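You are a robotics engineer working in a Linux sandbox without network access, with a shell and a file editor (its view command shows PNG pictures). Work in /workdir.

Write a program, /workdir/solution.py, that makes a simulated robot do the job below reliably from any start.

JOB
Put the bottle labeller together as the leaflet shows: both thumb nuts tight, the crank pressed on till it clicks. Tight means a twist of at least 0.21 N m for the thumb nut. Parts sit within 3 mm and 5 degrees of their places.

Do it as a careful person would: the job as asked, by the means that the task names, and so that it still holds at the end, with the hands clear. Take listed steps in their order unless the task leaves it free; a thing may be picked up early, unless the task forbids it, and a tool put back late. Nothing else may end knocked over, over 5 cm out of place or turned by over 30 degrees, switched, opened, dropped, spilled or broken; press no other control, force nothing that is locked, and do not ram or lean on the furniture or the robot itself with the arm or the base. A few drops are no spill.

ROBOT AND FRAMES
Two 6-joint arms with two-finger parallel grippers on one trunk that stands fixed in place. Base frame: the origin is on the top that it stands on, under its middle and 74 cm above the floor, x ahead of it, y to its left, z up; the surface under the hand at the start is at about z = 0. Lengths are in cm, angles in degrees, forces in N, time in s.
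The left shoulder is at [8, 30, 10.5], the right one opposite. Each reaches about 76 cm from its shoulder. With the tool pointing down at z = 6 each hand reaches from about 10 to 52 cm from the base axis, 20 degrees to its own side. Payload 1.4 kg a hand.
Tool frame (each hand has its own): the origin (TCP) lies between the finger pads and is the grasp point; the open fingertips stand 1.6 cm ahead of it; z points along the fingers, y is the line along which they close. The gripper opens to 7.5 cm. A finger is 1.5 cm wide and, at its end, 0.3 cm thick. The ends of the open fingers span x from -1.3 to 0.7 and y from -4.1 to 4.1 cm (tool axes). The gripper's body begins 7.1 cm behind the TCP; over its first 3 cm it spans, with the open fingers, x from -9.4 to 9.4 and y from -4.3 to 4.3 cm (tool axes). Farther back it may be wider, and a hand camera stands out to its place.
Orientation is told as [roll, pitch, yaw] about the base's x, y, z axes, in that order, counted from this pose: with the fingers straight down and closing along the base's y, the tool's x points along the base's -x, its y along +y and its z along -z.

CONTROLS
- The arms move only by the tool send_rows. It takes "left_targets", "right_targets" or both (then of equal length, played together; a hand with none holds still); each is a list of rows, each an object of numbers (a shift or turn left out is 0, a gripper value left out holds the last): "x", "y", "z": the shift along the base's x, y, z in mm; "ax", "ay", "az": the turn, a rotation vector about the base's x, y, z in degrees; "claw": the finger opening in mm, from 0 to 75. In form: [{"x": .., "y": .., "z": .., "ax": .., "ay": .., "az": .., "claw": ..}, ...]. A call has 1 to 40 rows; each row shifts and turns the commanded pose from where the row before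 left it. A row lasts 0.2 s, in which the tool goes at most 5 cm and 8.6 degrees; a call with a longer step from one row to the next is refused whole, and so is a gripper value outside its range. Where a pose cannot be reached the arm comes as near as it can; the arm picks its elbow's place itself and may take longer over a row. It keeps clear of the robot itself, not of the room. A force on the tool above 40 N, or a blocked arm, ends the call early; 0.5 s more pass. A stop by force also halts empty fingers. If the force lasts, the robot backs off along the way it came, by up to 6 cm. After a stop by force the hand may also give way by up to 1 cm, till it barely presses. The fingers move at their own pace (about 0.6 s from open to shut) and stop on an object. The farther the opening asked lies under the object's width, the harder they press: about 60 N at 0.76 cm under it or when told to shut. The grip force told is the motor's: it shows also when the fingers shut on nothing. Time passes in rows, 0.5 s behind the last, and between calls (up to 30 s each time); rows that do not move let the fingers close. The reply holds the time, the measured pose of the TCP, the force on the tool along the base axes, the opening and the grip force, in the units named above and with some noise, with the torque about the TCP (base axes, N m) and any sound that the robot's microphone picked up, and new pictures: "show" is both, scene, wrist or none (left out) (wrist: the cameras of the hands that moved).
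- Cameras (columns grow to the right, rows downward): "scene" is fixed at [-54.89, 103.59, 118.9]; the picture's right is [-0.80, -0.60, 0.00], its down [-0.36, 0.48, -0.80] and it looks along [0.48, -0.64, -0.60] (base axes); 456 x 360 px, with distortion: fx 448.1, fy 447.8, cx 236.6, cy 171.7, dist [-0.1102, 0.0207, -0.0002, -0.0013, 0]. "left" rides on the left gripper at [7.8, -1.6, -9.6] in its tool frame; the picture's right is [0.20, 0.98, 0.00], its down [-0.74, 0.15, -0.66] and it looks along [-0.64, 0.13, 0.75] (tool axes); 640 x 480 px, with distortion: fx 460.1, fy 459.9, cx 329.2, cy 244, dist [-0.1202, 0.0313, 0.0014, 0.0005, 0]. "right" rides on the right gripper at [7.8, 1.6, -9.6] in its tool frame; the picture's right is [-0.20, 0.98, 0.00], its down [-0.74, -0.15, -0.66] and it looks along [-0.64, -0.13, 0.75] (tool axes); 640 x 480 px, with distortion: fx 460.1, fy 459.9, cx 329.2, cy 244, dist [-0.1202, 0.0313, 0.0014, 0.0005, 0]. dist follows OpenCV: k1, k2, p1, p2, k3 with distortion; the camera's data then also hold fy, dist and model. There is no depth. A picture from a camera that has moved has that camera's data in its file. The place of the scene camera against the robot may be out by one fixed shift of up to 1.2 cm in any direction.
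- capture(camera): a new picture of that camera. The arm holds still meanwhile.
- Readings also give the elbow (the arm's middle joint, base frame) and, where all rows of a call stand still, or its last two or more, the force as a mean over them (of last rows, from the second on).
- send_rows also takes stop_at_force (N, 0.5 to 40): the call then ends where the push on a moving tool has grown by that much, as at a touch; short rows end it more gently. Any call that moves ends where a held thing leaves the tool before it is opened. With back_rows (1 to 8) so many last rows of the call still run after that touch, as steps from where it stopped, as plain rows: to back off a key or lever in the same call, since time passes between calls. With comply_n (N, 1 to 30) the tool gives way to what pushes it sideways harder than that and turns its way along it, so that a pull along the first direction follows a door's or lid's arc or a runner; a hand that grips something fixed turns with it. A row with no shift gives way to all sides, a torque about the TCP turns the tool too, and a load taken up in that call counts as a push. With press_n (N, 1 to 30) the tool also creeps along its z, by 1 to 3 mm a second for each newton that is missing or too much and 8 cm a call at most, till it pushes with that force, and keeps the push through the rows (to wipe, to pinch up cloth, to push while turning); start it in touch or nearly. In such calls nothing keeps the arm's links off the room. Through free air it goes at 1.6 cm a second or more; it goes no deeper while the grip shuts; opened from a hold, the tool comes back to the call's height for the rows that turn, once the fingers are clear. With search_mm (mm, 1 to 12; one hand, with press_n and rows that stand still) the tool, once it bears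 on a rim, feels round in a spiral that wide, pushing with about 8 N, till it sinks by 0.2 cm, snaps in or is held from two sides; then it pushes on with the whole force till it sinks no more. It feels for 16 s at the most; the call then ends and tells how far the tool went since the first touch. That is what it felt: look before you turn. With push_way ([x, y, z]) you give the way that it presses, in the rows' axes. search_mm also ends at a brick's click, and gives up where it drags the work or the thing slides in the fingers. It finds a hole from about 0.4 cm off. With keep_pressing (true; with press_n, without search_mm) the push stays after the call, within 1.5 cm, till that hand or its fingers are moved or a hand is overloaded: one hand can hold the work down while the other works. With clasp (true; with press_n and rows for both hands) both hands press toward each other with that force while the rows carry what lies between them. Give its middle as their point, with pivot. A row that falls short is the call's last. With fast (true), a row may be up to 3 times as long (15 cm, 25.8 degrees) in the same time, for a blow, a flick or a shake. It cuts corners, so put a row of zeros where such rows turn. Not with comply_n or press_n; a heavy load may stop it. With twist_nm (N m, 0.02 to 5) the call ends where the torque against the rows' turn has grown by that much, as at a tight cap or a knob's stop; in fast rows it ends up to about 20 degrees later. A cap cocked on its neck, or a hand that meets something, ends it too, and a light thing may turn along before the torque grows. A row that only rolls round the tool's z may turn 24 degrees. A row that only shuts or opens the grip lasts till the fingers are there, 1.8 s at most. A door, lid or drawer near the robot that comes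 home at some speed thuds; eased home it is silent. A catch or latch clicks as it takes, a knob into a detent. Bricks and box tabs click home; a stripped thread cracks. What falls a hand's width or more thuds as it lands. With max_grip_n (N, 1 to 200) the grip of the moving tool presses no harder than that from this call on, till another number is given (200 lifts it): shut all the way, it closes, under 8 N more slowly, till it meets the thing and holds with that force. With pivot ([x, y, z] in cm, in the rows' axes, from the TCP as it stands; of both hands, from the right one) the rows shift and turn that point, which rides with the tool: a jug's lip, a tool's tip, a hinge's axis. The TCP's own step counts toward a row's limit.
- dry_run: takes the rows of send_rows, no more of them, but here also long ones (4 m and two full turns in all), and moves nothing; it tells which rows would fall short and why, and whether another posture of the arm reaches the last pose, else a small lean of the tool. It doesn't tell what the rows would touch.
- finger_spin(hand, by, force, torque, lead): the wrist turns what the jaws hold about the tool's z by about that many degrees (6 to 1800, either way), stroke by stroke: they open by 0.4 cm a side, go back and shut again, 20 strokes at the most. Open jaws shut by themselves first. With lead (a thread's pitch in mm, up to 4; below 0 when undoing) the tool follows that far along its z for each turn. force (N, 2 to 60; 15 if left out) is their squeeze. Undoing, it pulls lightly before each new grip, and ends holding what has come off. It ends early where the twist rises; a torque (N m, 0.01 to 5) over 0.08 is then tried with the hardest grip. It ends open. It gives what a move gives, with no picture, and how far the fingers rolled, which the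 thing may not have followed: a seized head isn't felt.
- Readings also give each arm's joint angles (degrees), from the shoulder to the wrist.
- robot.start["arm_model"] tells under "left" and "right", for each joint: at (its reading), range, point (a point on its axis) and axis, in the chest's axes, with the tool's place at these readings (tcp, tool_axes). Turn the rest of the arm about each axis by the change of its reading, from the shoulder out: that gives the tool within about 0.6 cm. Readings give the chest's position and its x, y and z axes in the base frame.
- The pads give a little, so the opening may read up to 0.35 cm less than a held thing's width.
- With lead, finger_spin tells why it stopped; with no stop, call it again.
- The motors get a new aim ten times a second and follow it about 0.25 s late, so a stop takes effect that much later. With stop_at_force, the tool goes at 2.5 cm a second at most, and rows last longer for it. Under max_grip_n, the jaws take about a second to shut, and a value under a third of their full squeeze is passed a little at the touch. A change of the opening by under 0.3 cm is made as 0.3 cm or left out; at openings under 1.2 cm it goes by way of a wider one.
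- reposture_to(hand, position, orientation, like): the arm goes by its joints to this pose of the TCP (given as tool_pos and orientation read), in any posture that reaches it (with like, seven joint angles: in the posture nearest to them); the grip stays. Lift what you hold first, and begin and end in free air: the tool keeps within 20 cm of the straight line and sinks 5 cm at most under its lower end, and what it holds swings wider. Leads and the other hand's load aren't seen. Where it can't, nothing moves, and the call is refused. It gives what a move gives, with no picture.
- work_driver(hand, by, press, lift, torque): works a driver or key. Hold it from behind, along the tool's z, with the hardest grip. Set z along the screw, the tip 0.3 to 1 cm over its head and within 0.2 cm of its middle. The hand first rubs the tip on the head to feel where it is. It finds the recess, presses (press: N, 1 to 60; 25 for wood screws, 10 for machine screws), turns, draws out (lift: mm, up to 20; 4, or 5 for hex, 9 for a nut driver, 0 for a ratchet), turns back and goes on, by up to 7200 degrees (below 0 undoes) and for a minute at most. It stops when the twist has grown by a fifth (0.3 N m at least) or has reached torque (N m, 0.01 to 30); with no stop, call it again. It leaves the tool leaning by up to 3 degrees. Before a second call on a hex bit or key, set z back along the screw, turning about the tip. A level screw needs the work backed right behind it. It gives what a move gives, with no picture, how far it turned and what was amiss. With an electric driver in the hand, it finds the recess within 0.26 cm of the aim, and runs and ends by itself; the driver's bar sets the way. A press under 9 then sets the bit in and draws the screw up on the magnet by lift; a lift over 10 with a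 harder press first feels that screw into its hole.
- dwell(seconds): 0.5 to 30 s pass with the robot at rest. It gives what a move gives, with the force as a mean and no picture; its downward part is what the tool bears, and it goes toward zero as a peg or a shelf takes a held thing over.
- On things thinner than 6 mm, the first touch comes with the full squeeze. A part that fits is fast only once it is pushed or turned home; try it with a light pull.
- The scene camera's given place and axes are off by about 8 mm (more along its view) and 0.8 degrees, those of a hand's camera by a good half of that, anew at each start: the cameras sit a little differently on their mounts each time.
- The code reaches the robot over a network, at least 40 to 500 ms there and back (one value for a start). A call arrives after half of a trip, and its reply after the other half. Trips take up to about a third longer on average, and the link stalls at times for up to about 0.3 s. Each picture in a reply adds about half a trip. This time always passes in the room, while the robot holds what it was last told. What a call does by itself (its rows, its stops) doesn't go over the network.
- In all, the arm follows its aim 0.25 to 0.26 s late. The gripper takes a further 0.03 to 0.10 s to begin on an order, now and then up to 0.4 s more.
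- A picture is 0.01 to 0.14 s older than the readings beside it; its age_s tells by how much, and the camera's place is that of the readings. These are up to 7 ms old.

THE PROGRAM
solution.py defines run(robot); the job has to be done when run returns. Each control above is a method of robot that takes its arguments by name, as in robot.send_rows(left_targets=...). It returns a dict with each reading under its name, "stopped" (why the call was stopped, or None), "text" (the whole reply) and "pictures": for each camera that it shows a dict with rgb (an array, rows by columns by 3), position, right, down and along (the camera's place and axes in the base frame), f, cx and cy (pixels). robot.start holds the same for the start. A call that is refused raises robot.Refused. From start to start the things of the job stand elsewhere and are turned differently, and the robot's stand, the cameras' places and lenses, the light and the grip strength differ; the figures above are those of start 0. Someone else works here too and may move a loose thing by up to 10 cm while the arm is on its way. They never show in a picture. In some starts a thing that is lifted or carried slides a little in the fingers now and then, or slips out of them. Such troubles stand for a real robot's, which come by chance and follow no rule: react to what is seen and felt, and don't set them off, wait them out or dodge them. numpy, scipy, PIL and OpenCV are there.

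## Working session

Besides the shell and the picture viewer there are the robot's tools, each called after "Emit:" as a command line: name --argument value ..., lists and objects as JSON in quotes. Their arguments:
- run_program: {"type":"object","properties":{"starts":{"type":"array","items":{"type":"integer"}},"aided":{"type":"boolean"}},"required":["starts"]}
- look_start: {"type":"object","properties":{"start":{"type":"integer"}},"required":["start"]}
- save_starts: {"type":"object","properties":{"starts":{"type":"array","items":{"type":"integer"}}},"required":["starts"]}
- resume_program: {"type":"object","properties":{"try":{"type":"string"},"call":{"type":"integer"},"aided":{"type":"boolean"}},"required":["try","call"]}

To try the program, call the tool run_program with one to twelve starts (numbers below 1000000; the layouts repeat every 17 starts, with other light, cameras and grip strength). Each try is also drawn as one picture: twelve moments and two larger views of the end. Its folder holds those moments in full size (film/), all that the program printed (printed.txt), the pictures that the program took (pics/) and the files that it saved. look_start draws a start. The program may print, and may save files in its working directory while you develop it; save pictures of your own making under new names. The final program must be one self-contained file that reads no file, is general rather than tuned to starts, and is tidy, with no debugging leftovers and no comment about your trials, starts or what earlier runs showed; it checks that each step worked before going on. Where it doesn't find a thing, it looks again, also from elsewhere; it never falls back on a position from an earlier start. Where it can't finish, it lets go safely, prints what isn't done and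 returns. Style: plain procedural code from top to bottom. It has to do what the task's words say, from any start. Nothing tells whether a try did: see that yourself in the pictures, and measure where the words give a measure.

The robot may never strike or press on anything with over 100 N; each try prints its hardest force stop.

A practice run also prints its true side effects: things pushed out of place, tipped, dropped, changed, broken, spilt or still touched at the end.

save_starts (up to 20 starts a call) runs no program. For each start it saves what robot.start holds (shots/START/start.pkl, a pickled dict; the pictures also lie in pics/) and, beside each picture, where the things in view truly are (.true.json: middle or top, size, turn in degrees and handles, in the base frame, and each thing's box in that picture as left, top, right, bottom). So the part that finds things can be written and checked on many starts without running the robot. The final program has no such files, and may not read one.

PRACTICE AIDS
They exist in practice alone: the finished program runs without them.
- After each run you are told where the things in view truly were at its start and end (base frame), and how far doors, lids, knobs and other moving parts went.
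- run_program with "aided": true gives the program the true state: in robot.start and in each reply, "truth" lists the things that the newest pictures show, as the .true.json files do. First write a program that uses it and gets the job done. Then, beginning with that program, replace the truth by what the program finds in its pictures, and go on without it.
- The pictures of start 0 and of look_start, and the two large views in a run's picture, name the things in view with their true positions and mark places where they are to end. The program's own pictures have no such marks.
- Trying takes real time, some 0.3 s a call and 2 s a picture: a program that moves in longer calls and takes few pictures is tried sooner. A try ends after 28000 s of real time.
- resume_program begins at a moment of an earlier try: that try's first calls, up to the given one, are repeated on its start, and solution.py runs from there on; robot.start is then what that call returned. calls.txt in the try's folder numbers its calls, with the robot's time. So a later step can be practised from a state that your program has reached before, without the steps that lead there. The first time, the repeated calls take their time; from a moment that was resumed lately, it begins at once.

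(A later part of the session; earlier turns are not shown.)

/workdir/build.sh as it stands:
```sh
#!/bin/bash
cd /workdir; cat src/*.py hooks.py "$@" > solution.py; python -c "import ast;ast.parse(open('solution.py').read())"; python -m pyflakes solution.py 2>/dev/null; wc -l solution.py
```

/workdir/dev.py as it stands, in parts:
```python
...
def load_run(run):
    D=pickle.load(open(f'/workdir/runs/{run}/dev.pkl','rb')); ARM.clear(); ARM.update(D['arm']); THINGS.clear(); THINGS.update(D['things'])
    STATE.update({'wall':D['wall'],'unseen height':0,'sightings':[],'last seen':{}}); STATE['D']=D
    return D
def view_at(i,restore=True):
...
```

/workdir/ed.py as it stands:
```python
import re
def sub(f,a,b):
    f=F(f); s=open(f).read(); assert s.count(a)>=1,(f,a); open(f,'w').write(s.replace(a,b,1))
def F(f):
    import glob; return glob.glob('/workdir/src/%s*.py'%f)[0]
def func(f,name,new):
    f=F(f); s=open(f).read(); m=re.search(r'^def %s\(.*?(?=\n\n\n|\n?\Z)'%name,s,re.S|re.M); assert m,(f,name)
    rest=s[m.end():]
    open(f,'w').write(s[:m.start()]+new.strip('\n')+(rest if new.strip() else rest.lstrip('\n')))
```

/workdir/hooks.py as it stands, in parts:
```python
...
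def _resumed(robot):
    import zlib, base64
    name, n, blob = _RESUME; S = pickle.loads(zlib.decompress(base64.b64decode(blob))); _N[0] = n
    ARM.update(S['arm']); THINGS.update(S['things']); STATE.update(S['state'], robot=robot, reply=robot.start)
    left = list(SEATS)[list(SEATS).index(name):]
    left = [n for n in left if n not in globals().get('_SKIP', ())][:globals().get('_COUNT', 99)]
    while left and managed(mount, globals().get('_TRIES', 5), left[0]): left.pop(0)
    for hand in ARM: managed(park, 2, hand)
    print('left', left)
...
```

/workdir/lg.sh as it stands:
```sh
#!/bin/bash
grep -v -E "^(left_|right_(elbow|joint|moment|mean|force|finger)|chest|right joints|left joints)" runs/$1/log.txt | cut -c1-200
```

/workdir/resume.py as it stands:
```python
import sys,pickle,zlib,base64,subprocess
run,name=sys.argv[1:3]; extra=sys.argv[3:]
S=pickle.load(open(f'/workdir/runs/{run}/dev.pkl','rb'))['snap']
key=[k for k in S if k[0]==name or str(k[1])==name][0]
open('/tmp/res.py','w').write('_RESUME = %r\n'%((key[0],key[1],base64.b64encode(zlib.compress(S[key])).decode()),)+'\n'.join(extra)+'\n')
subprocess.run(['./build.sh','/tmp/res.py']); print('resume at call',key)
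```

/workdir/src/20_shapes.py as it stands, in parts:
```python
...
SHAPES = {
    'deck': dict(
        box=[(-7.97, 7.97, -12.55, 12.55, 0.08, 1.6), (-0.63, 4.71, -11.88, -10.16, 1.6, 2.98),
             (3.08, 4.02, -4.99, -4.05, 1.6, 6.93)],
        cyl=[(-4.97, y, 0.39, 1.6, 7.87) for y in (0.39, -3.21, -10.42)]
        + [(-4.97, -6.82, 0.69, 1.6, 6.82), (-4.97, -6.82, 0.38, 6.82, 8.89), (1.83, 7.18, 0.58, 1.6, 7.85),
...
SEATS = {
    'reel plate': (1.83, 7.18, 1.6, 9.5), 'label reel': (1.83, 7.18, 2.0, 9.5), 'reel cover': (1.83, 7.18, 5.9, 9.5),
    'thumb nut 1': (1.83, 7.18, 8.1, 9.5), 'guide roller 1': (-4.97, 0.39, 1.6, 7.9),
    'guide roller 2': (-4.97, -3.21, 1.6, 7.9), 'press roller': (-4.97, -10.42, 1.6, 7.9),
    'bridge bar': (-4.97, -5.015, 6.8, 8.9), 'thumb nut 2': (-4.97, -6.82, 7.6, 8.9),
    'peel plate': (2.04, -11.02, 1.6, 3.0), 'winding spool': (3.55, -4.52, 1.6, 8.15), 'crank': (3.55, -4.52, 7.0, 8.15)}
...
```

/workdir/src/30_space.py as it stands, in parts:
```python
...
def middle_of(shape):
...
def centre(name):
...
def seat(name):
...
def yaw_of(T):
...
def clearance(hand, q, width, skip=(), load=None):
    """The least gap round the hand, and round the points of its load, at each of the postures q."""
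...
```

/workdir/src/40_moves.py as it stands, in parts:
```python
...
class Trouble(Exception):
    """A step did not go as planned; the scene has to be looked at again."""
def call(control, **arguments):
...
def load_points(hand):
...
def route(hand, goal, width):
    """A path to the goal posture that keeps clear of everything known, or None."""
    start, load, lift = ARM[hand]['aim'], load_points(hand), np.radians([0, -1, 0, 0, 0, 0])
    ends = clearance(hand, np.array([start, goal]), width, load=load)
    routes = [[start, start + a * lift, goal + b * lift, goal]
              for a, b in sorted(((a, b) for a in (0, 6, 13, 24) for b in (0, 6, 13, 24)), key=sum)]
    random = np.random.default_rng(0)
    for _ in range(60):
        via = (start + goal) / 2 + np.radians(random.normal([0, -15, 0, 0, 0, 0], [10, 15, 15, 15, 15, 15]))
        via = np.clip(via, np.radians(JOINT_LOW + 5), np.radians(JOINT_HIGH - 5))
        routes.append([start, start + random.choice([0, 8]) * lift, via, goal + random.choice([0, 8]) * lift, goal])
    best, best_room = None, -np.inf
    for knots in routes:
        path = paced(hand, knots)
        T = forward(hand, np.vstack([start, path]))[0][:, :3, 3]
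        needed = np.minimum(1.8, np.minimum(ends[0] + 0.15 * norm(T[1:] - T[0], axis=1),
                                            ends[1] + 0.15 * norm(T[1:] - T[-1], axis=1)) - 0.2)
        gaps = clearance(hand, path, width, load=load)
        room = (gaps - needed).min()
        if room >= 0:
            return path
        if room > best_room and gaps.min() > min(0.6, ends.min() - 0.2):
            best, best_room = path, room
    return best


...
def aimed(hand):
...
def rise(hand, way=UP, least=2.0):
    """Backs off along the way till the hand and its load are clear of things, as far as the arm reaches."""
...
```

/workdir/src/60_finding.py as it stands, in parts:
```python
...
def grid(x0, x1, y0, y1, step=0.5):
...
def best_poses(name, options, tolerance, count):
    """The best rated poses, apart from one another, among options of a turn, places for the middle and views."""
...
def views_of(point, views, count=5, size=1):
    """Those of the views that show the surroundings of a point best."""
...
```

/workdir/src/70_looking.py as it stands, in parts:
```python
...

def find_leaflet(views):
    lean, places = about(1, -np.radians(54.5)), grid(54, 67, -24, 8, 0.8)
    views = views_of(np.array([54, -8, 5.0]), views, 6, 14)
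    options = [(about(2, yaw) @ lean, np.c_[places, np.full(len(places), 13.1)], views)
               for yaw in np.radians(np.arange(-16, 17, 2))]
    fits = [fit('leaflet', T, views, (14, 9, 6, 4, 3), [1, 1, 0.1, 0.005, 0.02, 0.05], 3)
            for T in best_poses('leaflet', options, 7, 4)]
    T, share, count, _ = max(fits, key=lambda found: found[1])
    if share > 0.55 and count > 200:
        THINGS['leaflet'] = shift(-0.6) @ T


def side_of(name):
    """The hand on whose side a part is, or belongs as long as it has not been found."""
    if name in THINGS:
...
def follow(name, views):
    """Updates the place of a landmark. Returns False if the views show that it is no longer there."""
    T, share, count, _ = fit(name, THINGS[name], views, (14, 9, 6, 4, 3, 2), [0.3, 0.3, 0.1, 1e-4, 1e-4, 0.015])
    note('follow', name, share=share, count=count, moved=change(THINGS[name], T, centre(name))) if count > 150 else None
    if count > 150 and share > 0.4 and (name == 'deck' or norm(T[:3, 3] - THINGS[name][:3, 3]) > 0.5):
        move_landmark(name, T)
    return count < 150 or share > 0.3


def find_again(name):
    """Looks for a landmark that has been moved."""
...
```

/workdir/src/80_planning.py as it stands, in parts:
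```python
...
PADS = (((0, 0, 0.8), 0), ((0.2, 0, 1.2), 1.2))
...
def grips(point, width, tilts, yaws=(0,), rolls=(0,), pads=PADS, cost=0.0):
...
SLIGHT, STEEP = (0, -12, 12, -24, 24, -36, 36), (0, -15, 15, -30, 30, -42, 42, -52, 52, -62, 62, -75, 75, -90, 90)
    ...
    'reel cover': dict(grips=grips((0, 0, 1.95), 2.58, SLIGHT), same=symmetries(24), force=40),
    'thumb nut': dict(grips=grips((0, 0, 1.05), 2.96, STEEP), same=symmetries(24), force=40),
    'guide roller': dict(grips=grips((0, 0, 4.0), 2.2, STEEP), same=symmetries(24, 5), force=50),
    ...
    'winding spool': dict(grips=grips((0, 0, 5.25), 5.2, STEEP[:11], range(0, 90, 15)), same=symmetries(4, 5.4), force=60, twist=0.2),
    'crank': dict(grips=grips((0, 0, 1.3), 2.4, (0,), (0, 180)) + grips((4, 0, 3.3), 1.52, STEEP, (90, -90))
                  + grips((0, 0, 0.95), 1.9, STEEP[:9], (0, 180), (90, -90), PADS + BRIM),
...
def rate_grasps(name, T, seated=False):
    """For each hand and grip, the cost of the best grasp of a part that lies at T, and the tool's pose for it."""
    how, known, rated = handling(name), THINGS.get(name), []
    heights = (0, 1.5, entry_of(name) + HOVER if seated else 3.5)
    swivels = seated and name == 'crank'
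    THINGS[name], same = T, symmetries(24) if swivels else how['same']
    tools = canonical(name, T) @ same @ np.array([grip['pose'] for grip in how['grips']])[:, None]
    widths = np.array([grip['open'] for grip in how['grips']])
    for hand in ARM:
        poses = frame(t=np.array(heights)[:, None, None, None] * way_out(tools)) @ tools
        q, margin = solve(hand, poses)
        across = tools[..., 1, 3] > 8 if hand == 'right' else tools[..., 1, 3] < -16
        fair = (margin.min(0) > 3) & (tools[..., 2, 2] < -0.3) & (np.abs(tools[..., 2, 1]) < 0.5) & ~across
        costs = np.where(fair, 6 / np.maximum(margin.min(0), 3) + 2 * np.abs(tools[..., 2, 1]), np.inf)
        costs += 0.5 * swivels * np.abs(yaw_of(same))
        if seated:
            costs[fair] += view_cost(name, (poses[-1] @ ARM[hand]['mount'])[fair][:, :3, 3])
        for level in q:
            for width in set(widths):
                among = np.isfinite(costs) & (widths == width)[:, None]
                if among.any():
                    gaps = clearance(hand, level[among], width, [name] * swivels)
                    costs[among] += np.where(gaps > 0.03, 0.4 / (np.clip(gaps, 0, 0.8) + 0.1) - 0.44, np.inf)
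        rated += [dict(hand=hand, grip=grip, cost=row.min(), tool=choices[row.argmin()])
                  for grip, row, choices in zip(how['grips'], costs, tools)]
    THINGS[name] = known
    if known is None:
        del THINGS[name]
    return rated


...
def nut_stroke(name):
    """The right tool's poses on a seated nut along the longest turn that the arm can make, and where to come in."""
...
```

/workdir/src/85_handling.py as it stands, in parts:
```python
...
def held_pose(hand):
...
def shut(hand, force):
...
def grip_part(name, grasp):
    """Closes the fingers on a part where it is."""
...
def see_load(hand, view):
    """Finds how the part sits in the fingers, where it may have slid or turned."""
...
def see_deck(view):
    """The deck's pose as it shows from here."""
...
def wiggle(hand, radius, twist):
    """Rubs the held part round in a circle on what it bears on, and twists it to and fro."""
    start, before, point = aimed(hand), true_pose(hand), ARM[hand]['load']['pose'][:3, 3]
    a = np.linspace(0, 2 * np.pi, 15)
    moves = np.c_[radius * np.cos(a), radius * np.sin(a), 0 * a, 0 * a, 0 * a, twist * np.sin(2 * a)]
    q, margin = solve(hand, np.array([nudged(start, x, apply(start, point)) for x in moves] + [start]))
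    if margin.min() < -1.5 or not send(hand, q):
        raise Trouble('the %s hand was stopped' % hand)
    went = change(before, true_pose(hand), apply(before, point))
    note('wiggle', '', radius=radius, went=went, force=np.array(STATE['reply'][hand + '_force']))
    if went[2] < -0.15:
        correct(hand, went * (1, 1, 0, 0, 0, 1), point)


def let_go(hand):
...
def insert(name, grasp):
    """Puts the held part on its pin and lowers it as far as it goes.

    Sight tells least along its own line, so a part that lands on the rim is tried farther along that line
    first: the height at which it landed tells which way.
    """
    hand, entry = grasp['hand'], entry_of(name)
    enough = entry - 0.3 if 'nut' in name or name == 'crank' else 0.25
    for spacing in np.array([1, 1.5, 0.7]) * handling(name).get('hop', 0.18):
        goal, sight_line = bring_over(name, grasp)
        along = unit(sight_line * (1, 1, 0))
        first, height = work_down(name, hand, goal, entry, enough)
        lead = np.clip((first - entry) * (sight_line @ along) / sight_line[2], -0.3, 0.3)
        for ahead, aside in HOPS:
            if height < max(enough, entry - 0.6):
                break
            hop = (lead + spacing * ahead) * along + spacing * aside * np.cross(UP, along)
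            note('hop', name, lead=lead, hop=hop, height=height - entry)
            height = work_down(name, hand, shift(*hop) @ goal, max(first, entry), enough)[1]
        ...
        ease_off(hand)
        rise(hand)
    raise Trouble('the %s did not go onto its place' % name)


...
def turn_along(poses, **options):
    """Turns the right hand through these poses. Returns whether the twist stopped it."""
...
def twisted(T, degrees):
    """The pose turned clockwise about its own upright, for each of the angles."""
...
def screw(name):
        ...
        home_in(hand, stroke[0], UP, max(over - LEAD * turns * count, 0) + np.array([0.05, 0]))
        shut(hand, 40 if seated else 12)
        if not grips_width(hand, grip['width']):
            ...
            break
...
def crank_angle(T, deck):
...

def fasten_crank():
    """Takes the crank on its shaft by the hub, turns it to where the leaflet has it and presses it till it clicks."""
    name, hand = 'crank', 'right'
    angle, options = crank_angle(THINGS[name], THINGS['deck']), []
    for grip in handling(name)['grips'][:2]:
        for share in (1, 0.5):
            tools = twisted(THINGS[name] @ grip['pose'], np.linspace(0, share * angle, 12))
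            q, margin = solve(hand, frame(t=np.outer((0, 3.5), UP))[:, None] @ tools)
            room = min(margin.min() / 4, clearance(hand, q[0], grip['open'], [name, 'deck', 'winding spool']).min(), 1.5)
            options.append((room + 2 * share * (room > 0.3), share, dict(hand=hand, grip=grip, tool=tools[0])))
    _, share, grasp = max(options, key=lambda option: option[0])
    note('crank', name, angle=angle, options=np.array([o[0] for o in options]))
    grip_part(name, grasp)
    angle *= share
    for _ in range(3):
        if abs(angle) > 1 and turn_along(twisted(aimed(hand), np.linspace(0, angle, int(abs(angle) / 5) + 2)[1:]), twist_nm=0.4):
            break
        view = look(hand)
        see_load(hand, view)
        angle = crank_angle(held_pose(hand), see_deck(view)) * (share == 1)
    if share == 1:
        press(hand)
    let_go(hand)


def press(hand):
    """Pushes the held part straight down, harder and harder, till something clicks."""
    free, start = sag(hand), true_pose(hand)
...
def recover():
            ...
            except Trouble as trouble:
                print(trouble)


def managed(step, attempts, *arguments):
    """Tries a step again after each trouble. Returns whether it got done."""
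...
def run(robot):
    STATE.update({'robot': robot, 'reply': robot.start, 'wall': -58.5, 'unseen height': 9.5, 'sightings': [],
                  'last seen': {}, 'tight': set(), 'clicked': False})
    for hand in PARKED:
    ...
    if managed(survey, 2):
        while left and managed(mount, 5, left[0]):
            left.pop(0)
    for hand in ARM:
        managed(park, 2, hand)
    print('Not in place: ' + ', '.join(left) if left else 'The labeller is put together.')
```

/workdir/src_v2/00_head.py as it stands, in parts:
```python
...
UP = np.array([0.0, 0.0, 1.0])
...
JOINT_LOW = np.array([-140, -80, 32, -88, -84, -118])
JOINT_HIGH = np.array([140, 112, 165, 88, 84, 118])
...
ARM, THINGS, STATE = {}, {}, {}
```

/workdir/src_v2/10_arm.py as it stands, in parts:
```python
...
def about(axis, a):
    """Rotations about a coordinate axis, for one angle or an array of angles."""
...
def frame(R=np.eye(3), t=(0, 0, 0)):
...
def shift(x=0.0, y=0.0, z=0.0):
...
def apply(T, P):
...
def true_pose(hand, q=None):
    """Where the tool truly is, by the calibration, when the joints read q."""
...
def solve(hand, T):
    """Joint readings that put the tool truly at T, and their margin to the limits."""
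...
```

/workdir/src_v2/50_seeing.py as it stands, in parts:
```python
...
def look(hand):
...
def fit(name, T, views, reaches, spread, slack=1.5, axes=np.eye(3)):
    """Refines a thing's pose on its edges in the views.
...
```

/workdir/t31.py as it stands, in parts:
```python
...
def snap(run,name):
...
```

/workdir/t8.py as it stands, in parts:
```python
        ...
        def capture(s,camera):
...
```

View /workdir/pics/m.png

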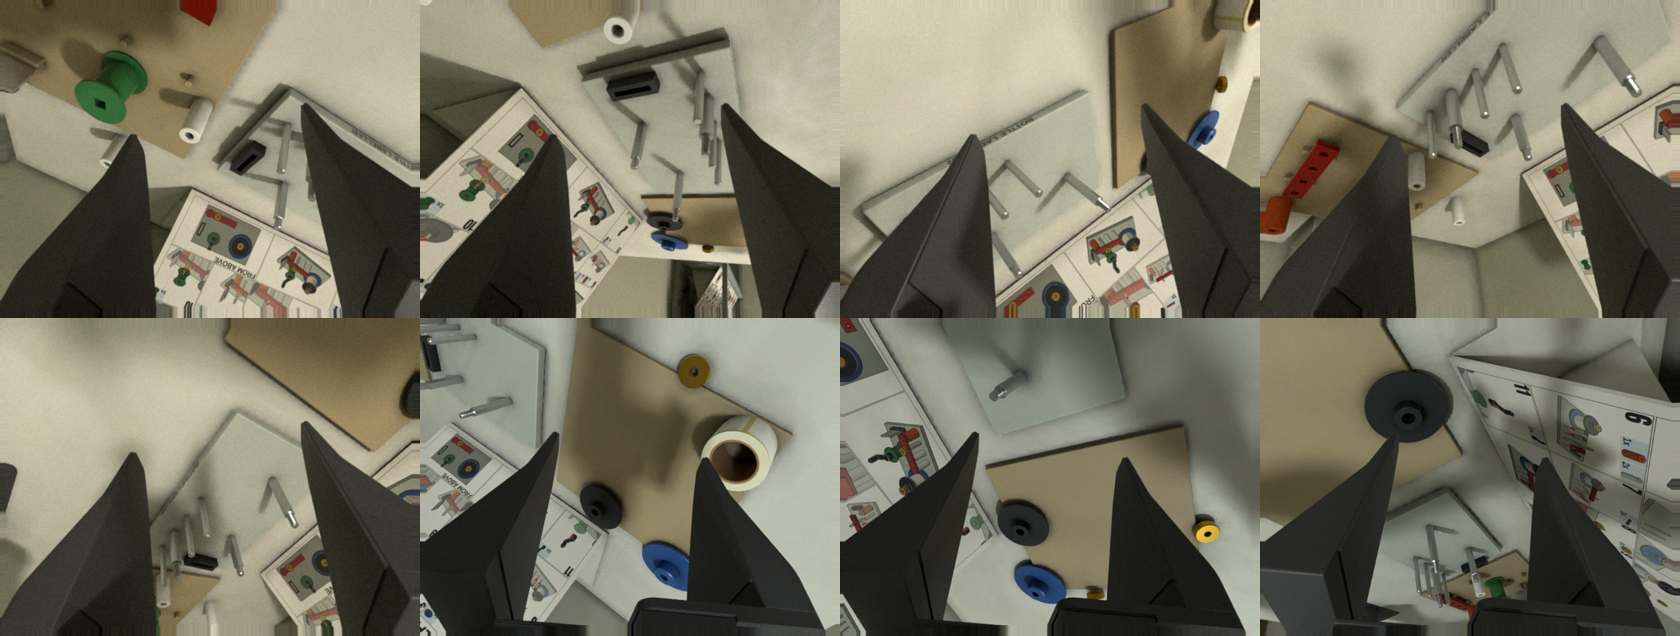

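```bash
cd /workdir && rm -rf src_v3 && cp -r src src_v3 && python - <<'E'
from ed import *
# leaflet
func('70','find_leaflet','''
def find_leaflet(views):
    lean, places = about(1, -np.radians(54.5)), grid(54, 67, -24, 8, 0.8)
    near = views_of(np.array([54, -8, 5.0]), views, 6, 14)
    options = [(about(2, yaw) @ lean, np.c_[places, np.full(len(places), 13.1)], near)
               for yaw in np.radians(np.arange(-16, 17, 2))]
    starts = best_poses('leaflet', options, 7, 4)
    for _ in range(2):
        fits = [fit('leaflet', T, views, (14, 9, 6, 4, 3), [1, 1, 0.1, 0.005, 0.02, 0.05], 3) for T in starts]
        T, share, count, _ = max(fits, key=lambda found: found[1])
        starts = [T @ shift(y=y) for y in np.arange(-6, 7, 1.2)]
    if share > 0.55 and count > 200:
        THINGS['leaflet'] = shift(-0.6) @ T
''')
sub('70',"return count < 150 or share > 0.3","return count < 150 or share > 0.4")
# clearance with closed fingers, shunned poses
sub('80',"""        for level in q:
            for width in set(widths):
                among = np.isfinite(costs) & (widths == width)[:, None]
                if among.any():
                    gaps = clearance(hand, level[among], width, [name] * swivels)
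                    costs[among] += np.where(gaps > 0.03, 0.4 / (np.clip(gaps, 0, 0.8) + 0.1) - 0.44, np.inf)
""","""        for shunned in STATE['shunned']:
            alike = (tools[..., :3, :3] * shunned[:3, :3]).sum((-1, -2)) > 2.85
            costs += 2.0 * (alike & (norm((tools - shunned)[..., :2, 3], axis=-1) < 4))
        for level in q:
            for size in set(sizes):
                among = np.isfinite(costs) & np.array([other == size for other in sizes])[:, None]
                if among.any():
                    gaps = np.minimum(clearance(hand, level[among], size[0], [name] * swivels),
                                      clearance(hand, level[among], size[1], [name]))
                    costs[among] += np.where(gaps > 0.03, 0.4 / (np.clip(gaps, 0, 0.8) + 0.1) - 0.44, np.inf)
""")
sub('80',"    widths = np.array([grip['open'] for grip in how['grips']])\n","    sizes = [(grip['open'], grip['width']) for grip in how['grips']]\n")
sub('85',"""            print(trouble)
            note('trouble'""","""            print(trouble)
            STATE['shunned'] += [true_pose(hand) for hand in ARM]
            note('trouble'""")
sub('85',"'last seen': {},","'last seen': {}, 'shunned': [],")
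sub('85',"""        while left and managed(mount, 5, left[0]):
            left.pop(0)
""","""        while left and managed(mount, 5, left[0]):
            left.pop(0)
            STATE['shunned'].clear()
""")
# wiggle
sub('85',"a = np.linspace(0, 2 * np.pi, 15)","a = np.linspace(0, 2 * np.pi, max(15, int(110 * twist)))")
sub('85',"""        rise(hand)
    raise Trouble('the %s did not go onto""","""        rise(hand)
    STATE['deck lost'] = True
    raise Trouble('the %s did not go onto""")
# nuts
sub('80',"'thumb nut': dict(grips=grips((0, 0, 1.05), 2.96, STEEP),","'thumb nut': dict(grips=grips((0, 0, 1.05), 2.96, (-6,) + STEEP),")
sub('85',"shut(hand, 40 if seated else 12)","shut(hand, 50 if seated else 30)")
# routes
sub('40',"""    for _ in range(60):
        via = (start + goal) / 2 + np.radians(random.normal([0, -15, 0, 0, 0, 0], [10, 15, 15, 15, 15, 15]))
        via = np.clip(via, np.radians(JOINT_LOW + 5), np.radians(JOINT_HIGH - 5))
        routes.append([start, start + random.choice([0, 8]) * lift, via, goal + random.choice([0, 8]) * lift, goal])
""","""    for _ in range(120):
        near = [end + random.choice([0, 8, 16]) * lift + random.choice([0, 0, 15, 30]) * pull for end in (start, goal)]
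        via = np.mean(near, 0) + np.radians(random.normal([0, -10, 0, 0, 0, 0], [10, 15, 15, 15, 15, 15]))
        knots = np.clip([near[0], via, near[1]], np.radians(JOINT_LOW + 2), np.radians(JOINT_HIGH - 2))
        routes.append([start, *knots, goal])
""")
sub('40',"""    start, load, lift = ARM[hand]['aim'], load_points(hand), np.radians([0, -1, 0, 0, 0, 0])
""","""    start, load = ARM[hand]['aim'], load_points(hand)
    lift, pull = np.radians([0, -1, 0, 0, 0, 0]), np.radians([0, -1, 1.3, -0.3, 0, 0])
""")
func('85','fasten_crank','''
def fasten_crank():
    """Takes the crank on its shaft by the hub, turns it to where the leaflet has it and presses it till it clicks."""
    name, hand = 'crank', 'right'
    angle, options = crank_angle(THINGS[name], THINGS['deck']), []
    level = seat(name) @ frame(about(2, np.radians(angle)), (0, 0, 0.15))
    for grip in grips((0, 0, 1.3), 2.4, (0, -6, 6, -12, 12), (0, 180), pads=PADS[:1]):
        for share in (1, 0.5):
            tools = twisted(level @ grip['pose'], np.linspace(0, share * angle, 12))
            q, margin = solve(hand, frame(t=np.outer((0, 3.5), UP))[:, None] @ tools)
            room = min(margin.min() / 6, clearance(hand, q[0], grip['open'], [name, 'deck', 'winding spool']).min(), 1.5)
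            merit = room - grip['cost'] + 2 * share * (room > 0.3 or abs(angle) < 20)
            options.append((merit, share, dict(hand=hand, tool=tools[0], grip=dict(grip, pose=inv(THINGS[name]) @ tools[0]))))
    _, share, grasp = max(options, key=lambda option: option[0])
    note('crank', name, angle=angle, options=np.array([o[0] for o in options]))
    grip_part(name, grasp)
    angle *= share
    for _ in range(3):
        if abs(angle) > 1 and turn_along(twisted(aimed(hand), np.linspace(0, angle, int(abs(angle) / 5) + 2)[1:]), twist_nm=0.4):
            break
        view = look(hand)
        see_load(hand, view)
        angle = crank_angle(held_pose(hand), see_deck(view)) * (share == 1)
    if share == 1:
        press(hand)
    let_go(hand)
''')
sub('80',"""grips=grips((0, 0, 1.3), 2.4, (0,), (0, 180)) + grips(""","""grips=grips((0, 0, 1.3), 2.4, SLIGHT, (0, 180)) + grips(""")
E
sed -i "s/'last seen':{}});/'last seen':{},'shunned':[]});/" dev.py
sed -i "s/STATE.update(S\['state'\], robot=robot, reply=robot.start)/STATE.update(S['state'], robot=robot, reply=robot.start, shunned=[])/" hooks.py
python /tmp/t.py >/dev/null; cat > /tmp/t.py <<'E'
import sys,time; sys.path.insert(0,'/workdir')
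from t31 import *
for s in (102,104,107,109,111,115):
    D=snap('014_start%d'%s,'57'); old=THINGS.pop('leaflet'); TH=dict(THINGS)
    for n in SEATS: THINGS.pop(n,None)
    V=[view_at(i,False) for i in range(2,27)]; t0=time.time()
    find_leaflet(V); print(s,apply(old,middle_of(SHAPES['leaflet'])),centre('leaflet'),round(time.time()-t0), 6*len(nut_stroke('thumb nut 1')[0]),6*len(nut_stroke('thumb nut 2')[0]))
D=snap('014_start107','guide roller 2'); V=[view_at(i,False) for i in (91,92,93,99,100,101,102,103)]
THINGS['guide roller 2']=seat('guide roller 2'); ARM['right']['load']=None
def scan(*a): return V
def note(*a,**k): print(a,{x:y for x,y in k.items()})
import dev; dev.scan=scan; dev.note=note
find_again('deck')
E
python /tmp/t.py
```

```text
102 [60.42 -3.19 13.12] [60.78 -6.79 13.17] 3 234 240
104 [60.61 -9.24 13.15] [60.73 -9.9  13.07] 2 234 234
107 [ 60.08 -12.84  13.19] [ 60.15 -13.24  13.35] 3 240 240
109 [59.24 -7.83 13.06] [59.16 -7.89 13.22] 3 240 240
111 [57.77  2.52 13.16] [57.83  0.94 13.35] 3 234 240
115 [ 60.54 -12.14  13.16] [ 60.69 -13.28  13.3 ] 3 240 240
('again', 'deck') {'share': np.float64(0.4504356548655744), 'moved': array([-0.61, -0.18, -0.06, -0.  , -0.  , -0.05])}
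```

```bash
cd /workdir && cat > /tmp/exp.txt <<'E'
_COUNT=1
_TRIES=1
def tighten(idle):
    for k in range(45):
        turn_along(twisted(aimed('right'), np.array([2.0, 2.0, 2.0])))
        m=np.array(STATE['reply']['right_moment']); f=np.array(STATE['reply']['right_force'])
        ms=[call('dwell',seconds=0.5)['right_moment'][2] for _ in range(2)]
        tr=STATE['robot'].capture(camera='right').get('truth',[])
        note('exp','',idle=idle,yaw=np.degrees(yaw_of(true_pose('right'))),aim=np.degrees(yaw_of(aimed('right'))),m=m,ms=np.array(ms),f=f,tr=[(t['name'][:5],t['yaw']) for t in tr if t['name'] in ('thumb nut','labeller deck','reel cover') and t['centre'][2]>4])
        if STATE['reply'].get('heard') or np.mean(ms)>1.2: break
    return True
E
python resume.py 014_start115 235 "$(cat /tmp/exp.txt)"
```

```text
1928 solution.py
resume at call ('thumb nut 1', 235)
```

Emit:
resume_program --try "014_start115" --call 235 --aided true

```text
start 115: the program ran to its end; ended at 1176 s after 356 calls; force stops 0; side effects: none; picture: runs/015_start115/film.png
truly, at the start (base frame, cm): reel plate middle [46.2, 21.6, 1.8], turned 174.0 degrees; label reel middle [33.5, 22.3, 2.9], turned 8.0 degrees; reel cover middle [36.7, -1.1, 1.9], turned 7.0 degrees; guide roller middle [44.5, -54.9, 3.3], turned -143.0 degrees; guide roller middle [21.6, -34.0, 1.1], turned -177.0 degrees; press roller middle [22.7, -59.7, 3.3], turned -74.0 degrees; bridge bar middle [23.5, -48.7, 2.0], turned -86.0 degrees; peel plate middle [40.7, -58.6, 3.6], turned -86.0 degrees; winding spool middle [38.8, -38.4, 3.5], turned 102.0 degrees; thumb nut middle [23.9, 8.5, 1.5], turned 76.0 degrees; thumb nut middle [47.2, 9.3, 1.5], turned -177.0 degrees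; crank middle [35.1, -54.8, 1.8], turned -49.0 degrees; parts board middle [32.6, -50.1, 1.1], turned -86.0 degrees; parts board middle [34.7, 8.4, 0.4], turned -91.0 degrees
truly, at the end (base frame, cm): reel plate middle [36.3, -12.9, 2.7], turned -168.0 degrees; label reel middle [36.3, -12.9, 4.2], turned 39.0 degrees; reel cover middle [36.3, -12.8, 7.0], turned -9.0 degrees; guide roller middle [44.5, -54.9, 3.3], turned -143.0 degrees; guide roller middle [21.6, -34.0, 1.1], turned -177.0 degrees; press roller middle [22.7, -59.7, 3.3], turned -74.0 degrees; bridge bar middle [23.5, -48.7, 2.0], turned -86.0 degrees; peel plate middle [40.7, -58.6, 3.6], turned -86.0 degrees; winding spool middle [38.8, -38.4, 3.5], turned 102.0 degrees; thumb nut middle [36.3, -12.8, 8.8], turned 3.0 degrees; thumb nut middle [47.3, 9.3, 1.5], turned -177.0 degrees; crank middle [35.1, -54.8, 1.8], turned -49.0 degrees; parts board middle [32.6, -50.1, 1.1], turned -86.0 degrees; labeller deck middle [34.5, -20.0, 4.8], turned -90.0 degrees; parts board middle [34.7, 8.4, 0.4], turned -91.0 degrees
The thumb nut 1 is tight at 0.35 N m.
left []
real 528 s, 591 calls, 18 pics
```

```bash
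cd /workdir && ./lg.sh 015_start115 | grep -v -E " (lower|over|deck|follow) " | awk '!/turn  ran=True/ || (/width=2/ && $1<400)' | cut -c1-200
```

```text
 235    510 mount thumb nut 1 real=0.00
 242    534 locate thumb nut 1 score=0.69 moved=[-1.7 1.2 0.3 -5.0 -3.3 0.0] pic0
 242    534 check thumb nut 1 beside=24.66 over=-7.30 lean=0.00
 242    534 plan thumb nut 1 hand=left final=False costs=[0.86 0.97 0.00] tilts=[0.26 0.26] at=[23.42 8.36 1.53]
 247    547 approach thumb nut 1 score=0.66 moved=[0.3 -1.1 -0.6 0.0 0.0 0.0] pic3
 254    557 closed thumb nut 1 width=2.89 off=[-0.10 -0.00 -0.13] force=34.20
 257    562 load thumb nut 1 share=0.60 count=62 all=[0.60 0.38 0.59 0.40 0.39 0.56 0.59 0.24] moved=[0.3 0.1 0.8 0.0 1.5 -0.0] pic4
 273    604 locate thumb nut 1 score=0.67 moved=[0.5 -2.5 3.0 0.2 -0.1 -0.0] pic5
 273    604 check thumb nut 1 beside=22.82 over=-7.92 lean=0.00
 273    604 plan thumb nut 1 hand=right final=True costs=[0.54 0.00 0.13] tilts=[6.01 6.01] at=[14.90 -4.37 0.92]
 278    618 approach thumb nut 1 score=0.60 moved=[0.2 -0.2 -0.2 -0.0 0.0 -0.0] pic8
 285    628 closed thumb nut 1 width=2.89 off=[-0.02 0.00 -0.02] force=35.70
 290    636 load thumb nut 1 share=0.63 count=62 all=[0.63 0.34 0.44 0.28 0.44 0.55 0.61 0.46] moved=[-0.3 -0.0 0.4 -0.0 2.1 0.0] pic9
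 293    639 load thumb nut 1 share=0.74 count=62 all=[0.74 0.35 0.43 0.41 0.42 0.56 0.50 0.44] moved=[0.1 0.0 0.1 -0.0 1.3 0.0] pic10
 302    652 wiggle  radius=0.25 went=[-1.1 0.1 -6.6 0.0 0.4 -0.4] force=[-0.70 -1.10 -1.50]
 305    657 turn  ran=True went=[-0.6 -0.6 -0.4 0.2 -0.3 -41.3] moment=[0.08 0.18 0.05] force=[0.10 -0.70 0.00] width=2.89
 315    679 pinned thumb nut 1 free=0.67 score=0.63 off=[0.09 0.82 0.00]
 315    679 locate thumb nut 1 score=0.63 moved=[-1.9 2.1 -1.3 -0.2 1.0 -0.0] pic11
 315    679 check thumb nut 1 beside=0.03 over=0.66 lean=0.06
 320    692 approach thumb nut 1 score=0.66 moved=[-0.8 0.3 0.1 -0.1 -0.0 -0.0] pic14
 331    716 turn  ran=True went=[-0.1 0.8 -0.8 0.5 0.1 126.6] moment=[-0.01 0.03 0.06] force=[3.00 0.30 0.90] width=2.86
 338    740 turn  ran=True went=[-0.7 2.2 -1.0 -0.1 0.5 127.2] moment=[-0.06 -0.03 0.07] force=[0.50 -0.10 1.30] width=2.89
 345    765 turn  ran=True went=[0.5 0.9 -0.9 -0.2 -0.0 126.6] moment=[-0.02 -0.21 0.06] force=[1.40 0.70 0.50] width=2.89
 352    790 turn  ran=True went=[-0.9 2.3 -0.8 0.6 0.7 126.7] moment=[0.03 -0.02 0.03] force=[1.10 -0.40 0.60] width=2.89
 359    814 turn  ran=True went=[-1.6 2.9 -0.8 0.7 0.5 126.8] moment=[0.08 -0.22 0.05] force=[0.60 -0.10 1.10] width=2.86
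 366    840 turn  ran=True went=[-0.5 1.7 -0.6 0.1 0.5 126.8] moment=[-0.05 0.13 0.06] force=[1.20 0.70 1.40] width=2.86
 373    865 turn  ran=True went=[0.4 0.9 -0.9 0.5 0.4 126.8] moment=[0.00 -0.24 0.07] force=[0.90 -0.20 0.40] width=2.89
 380    889 turn  ran=True went=[0.3 0.8 -0.3 0.5 0.3 126.5] moment=[0.01 -0.21 0.06] force=[0.90 -0.40 0.90] width=2.89
 387    914 turn  ran=True went=[-0.5 1.0 -0.9 0.2 0.2 126.5] moment=[-0.08 0.04 0.04] force=[-0.60 0.60 -0.30] width=2.86
 394 ! {'stopped': 'stopped in row 7 (right hand): the torque grew by the amount asked; the commanded pose is now the measured one', 'stopped in row 7 (right hand)': 'the torque grew by the amount ask
 394    934 turn  ran=False went=[-0.0 -0.0 0.1 0.2 -0.2 -36.7] moment=[-0.06 0.00 -0.03] force=[0.60 0.90 1.00] width=2.86
 403    946 exp  idle=0.06 yaw=-30.33 aim=-31.59 m=[-0.06 0.03 0.18] ms=[0.13 0.12] f=[0.50 0.00 0.40] tr=[('reel ', -9.0), ('thumb', 42.0), ('label', -90.0)]
 407    950 exp  idle=0.06 yaw=-31.93 aim=-33.59 m=[-0.13 0.00 0.22] ms=[0.17 0.15] f=[-1.10 -0.20 -0.30] tr=[('reel ', -9.0), ('thumb', 40.0), ('label', -90.0)]
 411    955 exp  idle=0.06 yaw=-34.03 aim=-35.59 m=[-0.12 0.05 0.17] ms=[0.18 0.17] f=[-0.90 -0.50 -0.10] tr=[('reel ', -9.0), ('thumb', 39.0), ('label', -90.0)]
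 415    960 exp  idle=0.06 yaw=-35.63 aim=-37.59 m=[-0.21 0.12 0.25] ms=[0.19 0.18] f=[-0.90 -0.30 0.20] tr=[('reel ', -9.0), ('thumb', 38.0), ('label', -90.0)]
 419    964 exp  idle=0.06 yaw=-37.83 aim=-39.59 m=[-0.13 0.08 0.26] ms=[0.25 0.20] f=[-0.20 -0.10 -0.10] tr=[('reel ', -9.0), ('thumb', 36.0), ('label', -90.0)]
 423    968 exp  idle=0.06 yaw=-39.73 aim=-41.59 m=[-0.08 0.09 0.28] ms=[0.29 0.27] f=[-1.30 -1.00 0.90] tr=[('reel ', -9.0), ('thumb', 34.0), ('label', -90.0)]
 427    973 exp  idle=0.06 yaw=-41.52 aim=-43.59 m=[-0.13 0.22 0.28] ms=[0.24 0.23] f=[-0.40 0.10 0.20] tr=[('reel ', -9.0), ('thumb', 33.0), ('label', -90.0)]
 431    978 exp  idle=0.06 yaw=-43.42 aim=-45.59 m=[-0.21 0.23 0.28] ms=[0.28 0.23] f=[0.20 0.60 0.40] tr=[('reel ', -9.0), ('thumb', 32.0), ('label', -90.0)]
 435    982 exp  idle=0.06 yaw=-45.42 aim=-47.59 m=[-0.20 0.23 0.36] ms=[0.32 0.26] f=[0.50 0.10 0.80] tr=[('reel ', -9.0), ('thumb', 30.0), ('label', -90.0)]
 439    987 exp  idle=0.06 yaw=-47.22 aim=-49.59 m=[-0.14 0.27 0.33] ms=[0.34 0.30] f=[1.00 -0.20 0.10] tr=[('reel ', -9.0), ('thumb', 29.0), ('label', -90.0)]
 443    991 exp  idle=0.06 yaw=-49.21 aim=-51.59 m=[-0.08 0.07 0.40] ms=[0.31 0.27] f=[-1.20 -0.90 -0.10] tr=[('reel ', -9.0), ('thumb', 27.0), ('label', -90.0)]
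 447    996 exp  idle=0.06 yaw=-50.91 aim=-53.59 m=[-0.17 0.30 0.39] ms=[0.36 0.36] f=[0.00 0.60 -0.80] tr=[('reel ', -9.0), ('thumb', 26.0), ('label', -90.0)]
 451   1001 exp  idle=0.06 yaw=-52.91 aim=-55.59 m=[-0.11 0.26 0.48] ms=[0.42 0.35] f=[-0.50 -0.90 -1.20] tr=[('reel ', -9.0), ('thumb', 24.0), ('label', -90.0)]
 455   1005 exp  idle=0.06 yaw=-54.71 aim=-57.59 m=[0.02 0.06 0.44] ms=[0.35 0.36] f=[-1.20 -0.80 0.20] tr=[('reel ', -9.0), ('thumb', 22.0), ('label', -90.0)]
 459   1010 exp  idle=0.06 yaw=-56.41 aim=-59.59 m=[0.01 0.20 0.51] ms=[0.43 0.33] f=[-0.40 -0.60 0.20] tr=[('reel ', -9.0), ('thumb', 21.0), ('label', -90.0)]
 463   1014 exp  idle=0.06 yaw=-58.41 aim=-61.59 m=[-0.07 0.30 0.56] ms=[0.48 0.38] f=[-0.10 -0.70 -0.10] tr=[('reel ', -9.0), ('thumb', 20.0), ('label', -90.0)]
 467   1019 exp  idle=0.06 yaw=-60.31 aim=-63.59 m=[0.11 -0.20 0.62] ms=[0.54 0.42] f=[-0.80 -1.50 0.50] tr=[('reel ', -9.0), ('thumb', 18.0), ('label', -90.0)]
 471   1023 exp  idle=0.06 yaw=-62.21 aim=-65.59 m=[0.03 0.06 0.63] ms=[0.50 0.47] f=[0.00 -1.60 0.30] tr=[('reel ', -9.0), ('thumb', 17.0), ('label', -90.0)]
 475   1028 exp  idle=0.06 yaw=-64.00 aim=-67.59 m=[0.01 0.24 0.56] ms=[0.52 0.45] f=[0.50 -1.80 -0.30] tr=[('reel ', -9.0), ('thumb', 16.0), ('label', -90.0)]
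 479   1032 exp  idle=0.06 yaw=-66.20 aim=-69.59 m=[0.04 0.22 0.50] ms=[0.46 0.44] f=[0.20 -0.90 -0.30] tr=[('reel ', -9.0), ('thumb', 15.0), ('label', -90.0)]
 483   1037 exp  idle=0.06 yaw=-68.00 aim=-71.59 m=[-0.01 0.31 0.57] ms=[0.47 0.47] f=[-0.10 -1.50 0.20] tr=[('reel ', -9.0), ('thumb', 14.0), ('label', -90.0)]
 487   1042 exp  idle=0.06 yaw=-70.20 aim=-73.59 m=[-0.05 0.28 0.55] ms=[0.48 0.45] f=[1.00 -1.00 -0.20] tr=[('reel ', -9.0), ('thumb', 13.0), ('label', -90.0)]
 491   1046 exp  idle=0.06 yaw=-72.00 aim=-75.59 m=[-0.01 0.25 0.53] ms=[0.48 0.46] f=[-1.40 -1.90 -0.60] tr=[('reel ', -9.0), ('thumb', 13.0), ('label', -90.0)]
 495   1051 exp  idle=0.06 yaw=-74.20 aim=-77.59 m=[-0.02 0.24 0.48] ms=[0.42 0.40] f=[-0.50 -1.40 -0.90] tr=[('reel ', -9.0), ('thumb', 12.0), ('label', -90.0)]
 499   1055 exp  idle=0.06 yaw=-76.59 aim=-79.59 m=[0.07 -0.16 0.47] ms=[0.40 0.39] f=[-2.80 -2.00 -0.30] tr=[('reel ', -9.0), ('thumb', 12.0), ('label', -90.0)]
 503   1060 exp  idle=0.06 yaw=-78.39 aim=-81.59 m=[0.04 0.17 0.43] ms=[0.39 0.38] f=[-0.50 -1.00 0.40] tr=[('reel ', -9.0), ('thumb', 11.0), ('label', -90.0)]
 507   1064 exp  idle=0.06 yaw=-80.49 aim=-83.59 m=[-0.04 0.22 0.39] ms=[0.32 0.38] f=[-0.80 -1.40 -0.10] tr=[('reel ', -9.0), ('thumb', 11.0), ('label', -90.0)]
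 511   1069 exp  idle=0.06 yaw=-82.99 aim=-85.59 m=[-0.05 0.21 0.35] ms=[0.37 0.30] f=[-0.10 0.30 -0.40] tr=[('reel ', -9.0), ('thumb', 11.0), ('label', -90.0)]
 515   1073 exp  idle=0.06 yaw=-85.09 aim=-87.59 m=[-0.02 0.08 0.33] ms=[0.29 0.27] f=[-2.00 -0.10 0.00] tr=[('reel ', -9.0), ('thumb', 11.0), ('label', -90.0)]
 519   1078 exp  idle=0.06 yaw=-87.89 aim=-89.59 m=[0.04 -0.14 0.24] ms=[0.18 0.19] f=[-1.20 -0.70 -0.30] tr=[('reel ', -9.0), ('thumb', 11.0), ('label', -90.0)]
 523   1082 exp  idle=0.06 yaw=-90.09 aim=-91.59 m=[-0.01 -0.06 0.12] ms=[0.12 0.12] f=[-1.00 -0.70 -0.10] tr=[('reel ', -9.0), ('thumb', 11.0), ('label', -90.0)]
 527   1087 exp  idle=0.06 yaw=-91.89 aim=-93.59 m=[-0.08 0.14 0.15] ms=[0.22 0.20] f=[-1.80 -1.10 0.60] tr=[('reel ', -9.0), ('thumb', 11.0), ('label', -90.0)]
 531   1091 exp  idle=0.06 yaw=-93.29 aim=-95.59 m=[0.02 -0.08 0.28] ms=[0.28 0.30] f=[-2.00 -0.50 0.30] tr=[('reel ', -9.0), ('thumb', 11.0), ('label', -90.0)]
 535   1096 exp  idle=0.06 yaw=-94.79 aim=-97.59 m=[0.00 0.12 0.37] ms=[0.37 0.34] f=[-1.20 -1.20 0.00] tr=[('reel ', -9.0), ('thumb', 10.0), ('label', -90.0)]
 539   1100 exp  idle=0.06 yaw=-96.08 aim=-99.59 m=[0.08 0.27 0.46] ms=[0.46 0.42] f=[0.60 -1.00 -0.10] tr=[('reel ', -9.0), ('thumb', 10.0), ('label', -90.0)]
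 543   1105 exp  idle=0.06 yaw=-97.98 aim=-101.59 m=[-0.02 -0.13 0.58] ms=[0.52 0.50] f=[-2.80 0.80 -0.10] tr=[('reel ', -9.0), ('thumb', 9.0), ('label', -90.0)]
 547   1110 exp  idle=0.06 yaw=-99.68 aim=-103.59 m=[0.03 0.35 0.58] ms=[0.51 0.49] f=[-0.50 -0.50 0.00] tr=[('reel ', -9.0), ('thumb', 8.0), ('label', -90.0)]
 551   1114 exp  idle=0.06 yaw=-101.28 aim=-105.59 m=[-0.01 0.08 0.62] ms=[0.58 0.59] f=[-0.90 -0.30 0.30] tr=[('reel ', -9.0), ('thumb', 8.0), ('label', -90.0)]
 555   1119 exp  idle=0.06 yaw=-103.08 aim=-107.59 m=[-0.10 -0.06 0.66] ms=[0.60 0.54] f=[-0.80 -0.70 0.40] tr=[('reel ', -9.0), ('thumb', 7.0), ('label', -90.0)]
 559   1123 exp  idle=0.06 yaw=-105.08 aim=-109.59 m=[-0.06 -0.05 0.59] ms=[0.60 0.53] f=[-1.00 -0.10 0.30] tr=[('reel ', -9.0), ('thumb', 6.0), ('label', -90.0)]
 563   1128 exp  idle=0.06 yaw=-107.28 aim=-111.59 m=[-0.02 0.10 0.59] ms=[0.58 0.53] f=[-0.50 -0.50 -0.80] tr=[('reel ', -9.0), ('thumb', 5.0), ('label', -90.0)]
 567   1133 exp  idle=0.06 yaw=-109.28 aim=-113.59 m=[0.00 0.20 0.55] ms=[0.52 0.48] f=[-0.50 -0.30 -0.70] tr=[('reel ', -9.0), ('thumb', 4.0), ('label', -90.0)]
 571   1137 exp  idle=0.06 yaw=-111.48 aim=-115.59 m=[-0.12 -0.05 0.57] ms=[0.54 0.47] f=[0.60 1.10 0.00] tr=[('reel ', -9.0), ('thumb', 4.0), ('label', -90.0)]
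 575   1142 exp  idle=0.06 yaw=-113.67 aim=-117.59 m=[0.06 0.21 0.52] ms=[0.48 0.51] f=[0.00 0.30 0.20] tr=[('reel ', -9.0), ('thumb', 3.0), ('label', -90.0)]
 579   1146 exp  idle=0.06 yaw=-115.97 aim=-119.59 m=[0.02 0.20 0.47] ms=[0.48 0.41] f=[0.40 -0.30 0.10] tr=[('reel ', -9.0), ('thumb', 3.0), ('label', -90.0)]
 589   1164 pinned thumb nut 1 free=0.61 score=0.58 off=[0.09 0.07 0.00]
 589   1164 locate thumb nut 1 score=0.58 moved=[-0.1 -0.1 2.2 0.0 -0.0 -0.0] pic15
 589   1164 check thumb nut 1 beside=0.02 over=0.22 lean=0.00
```

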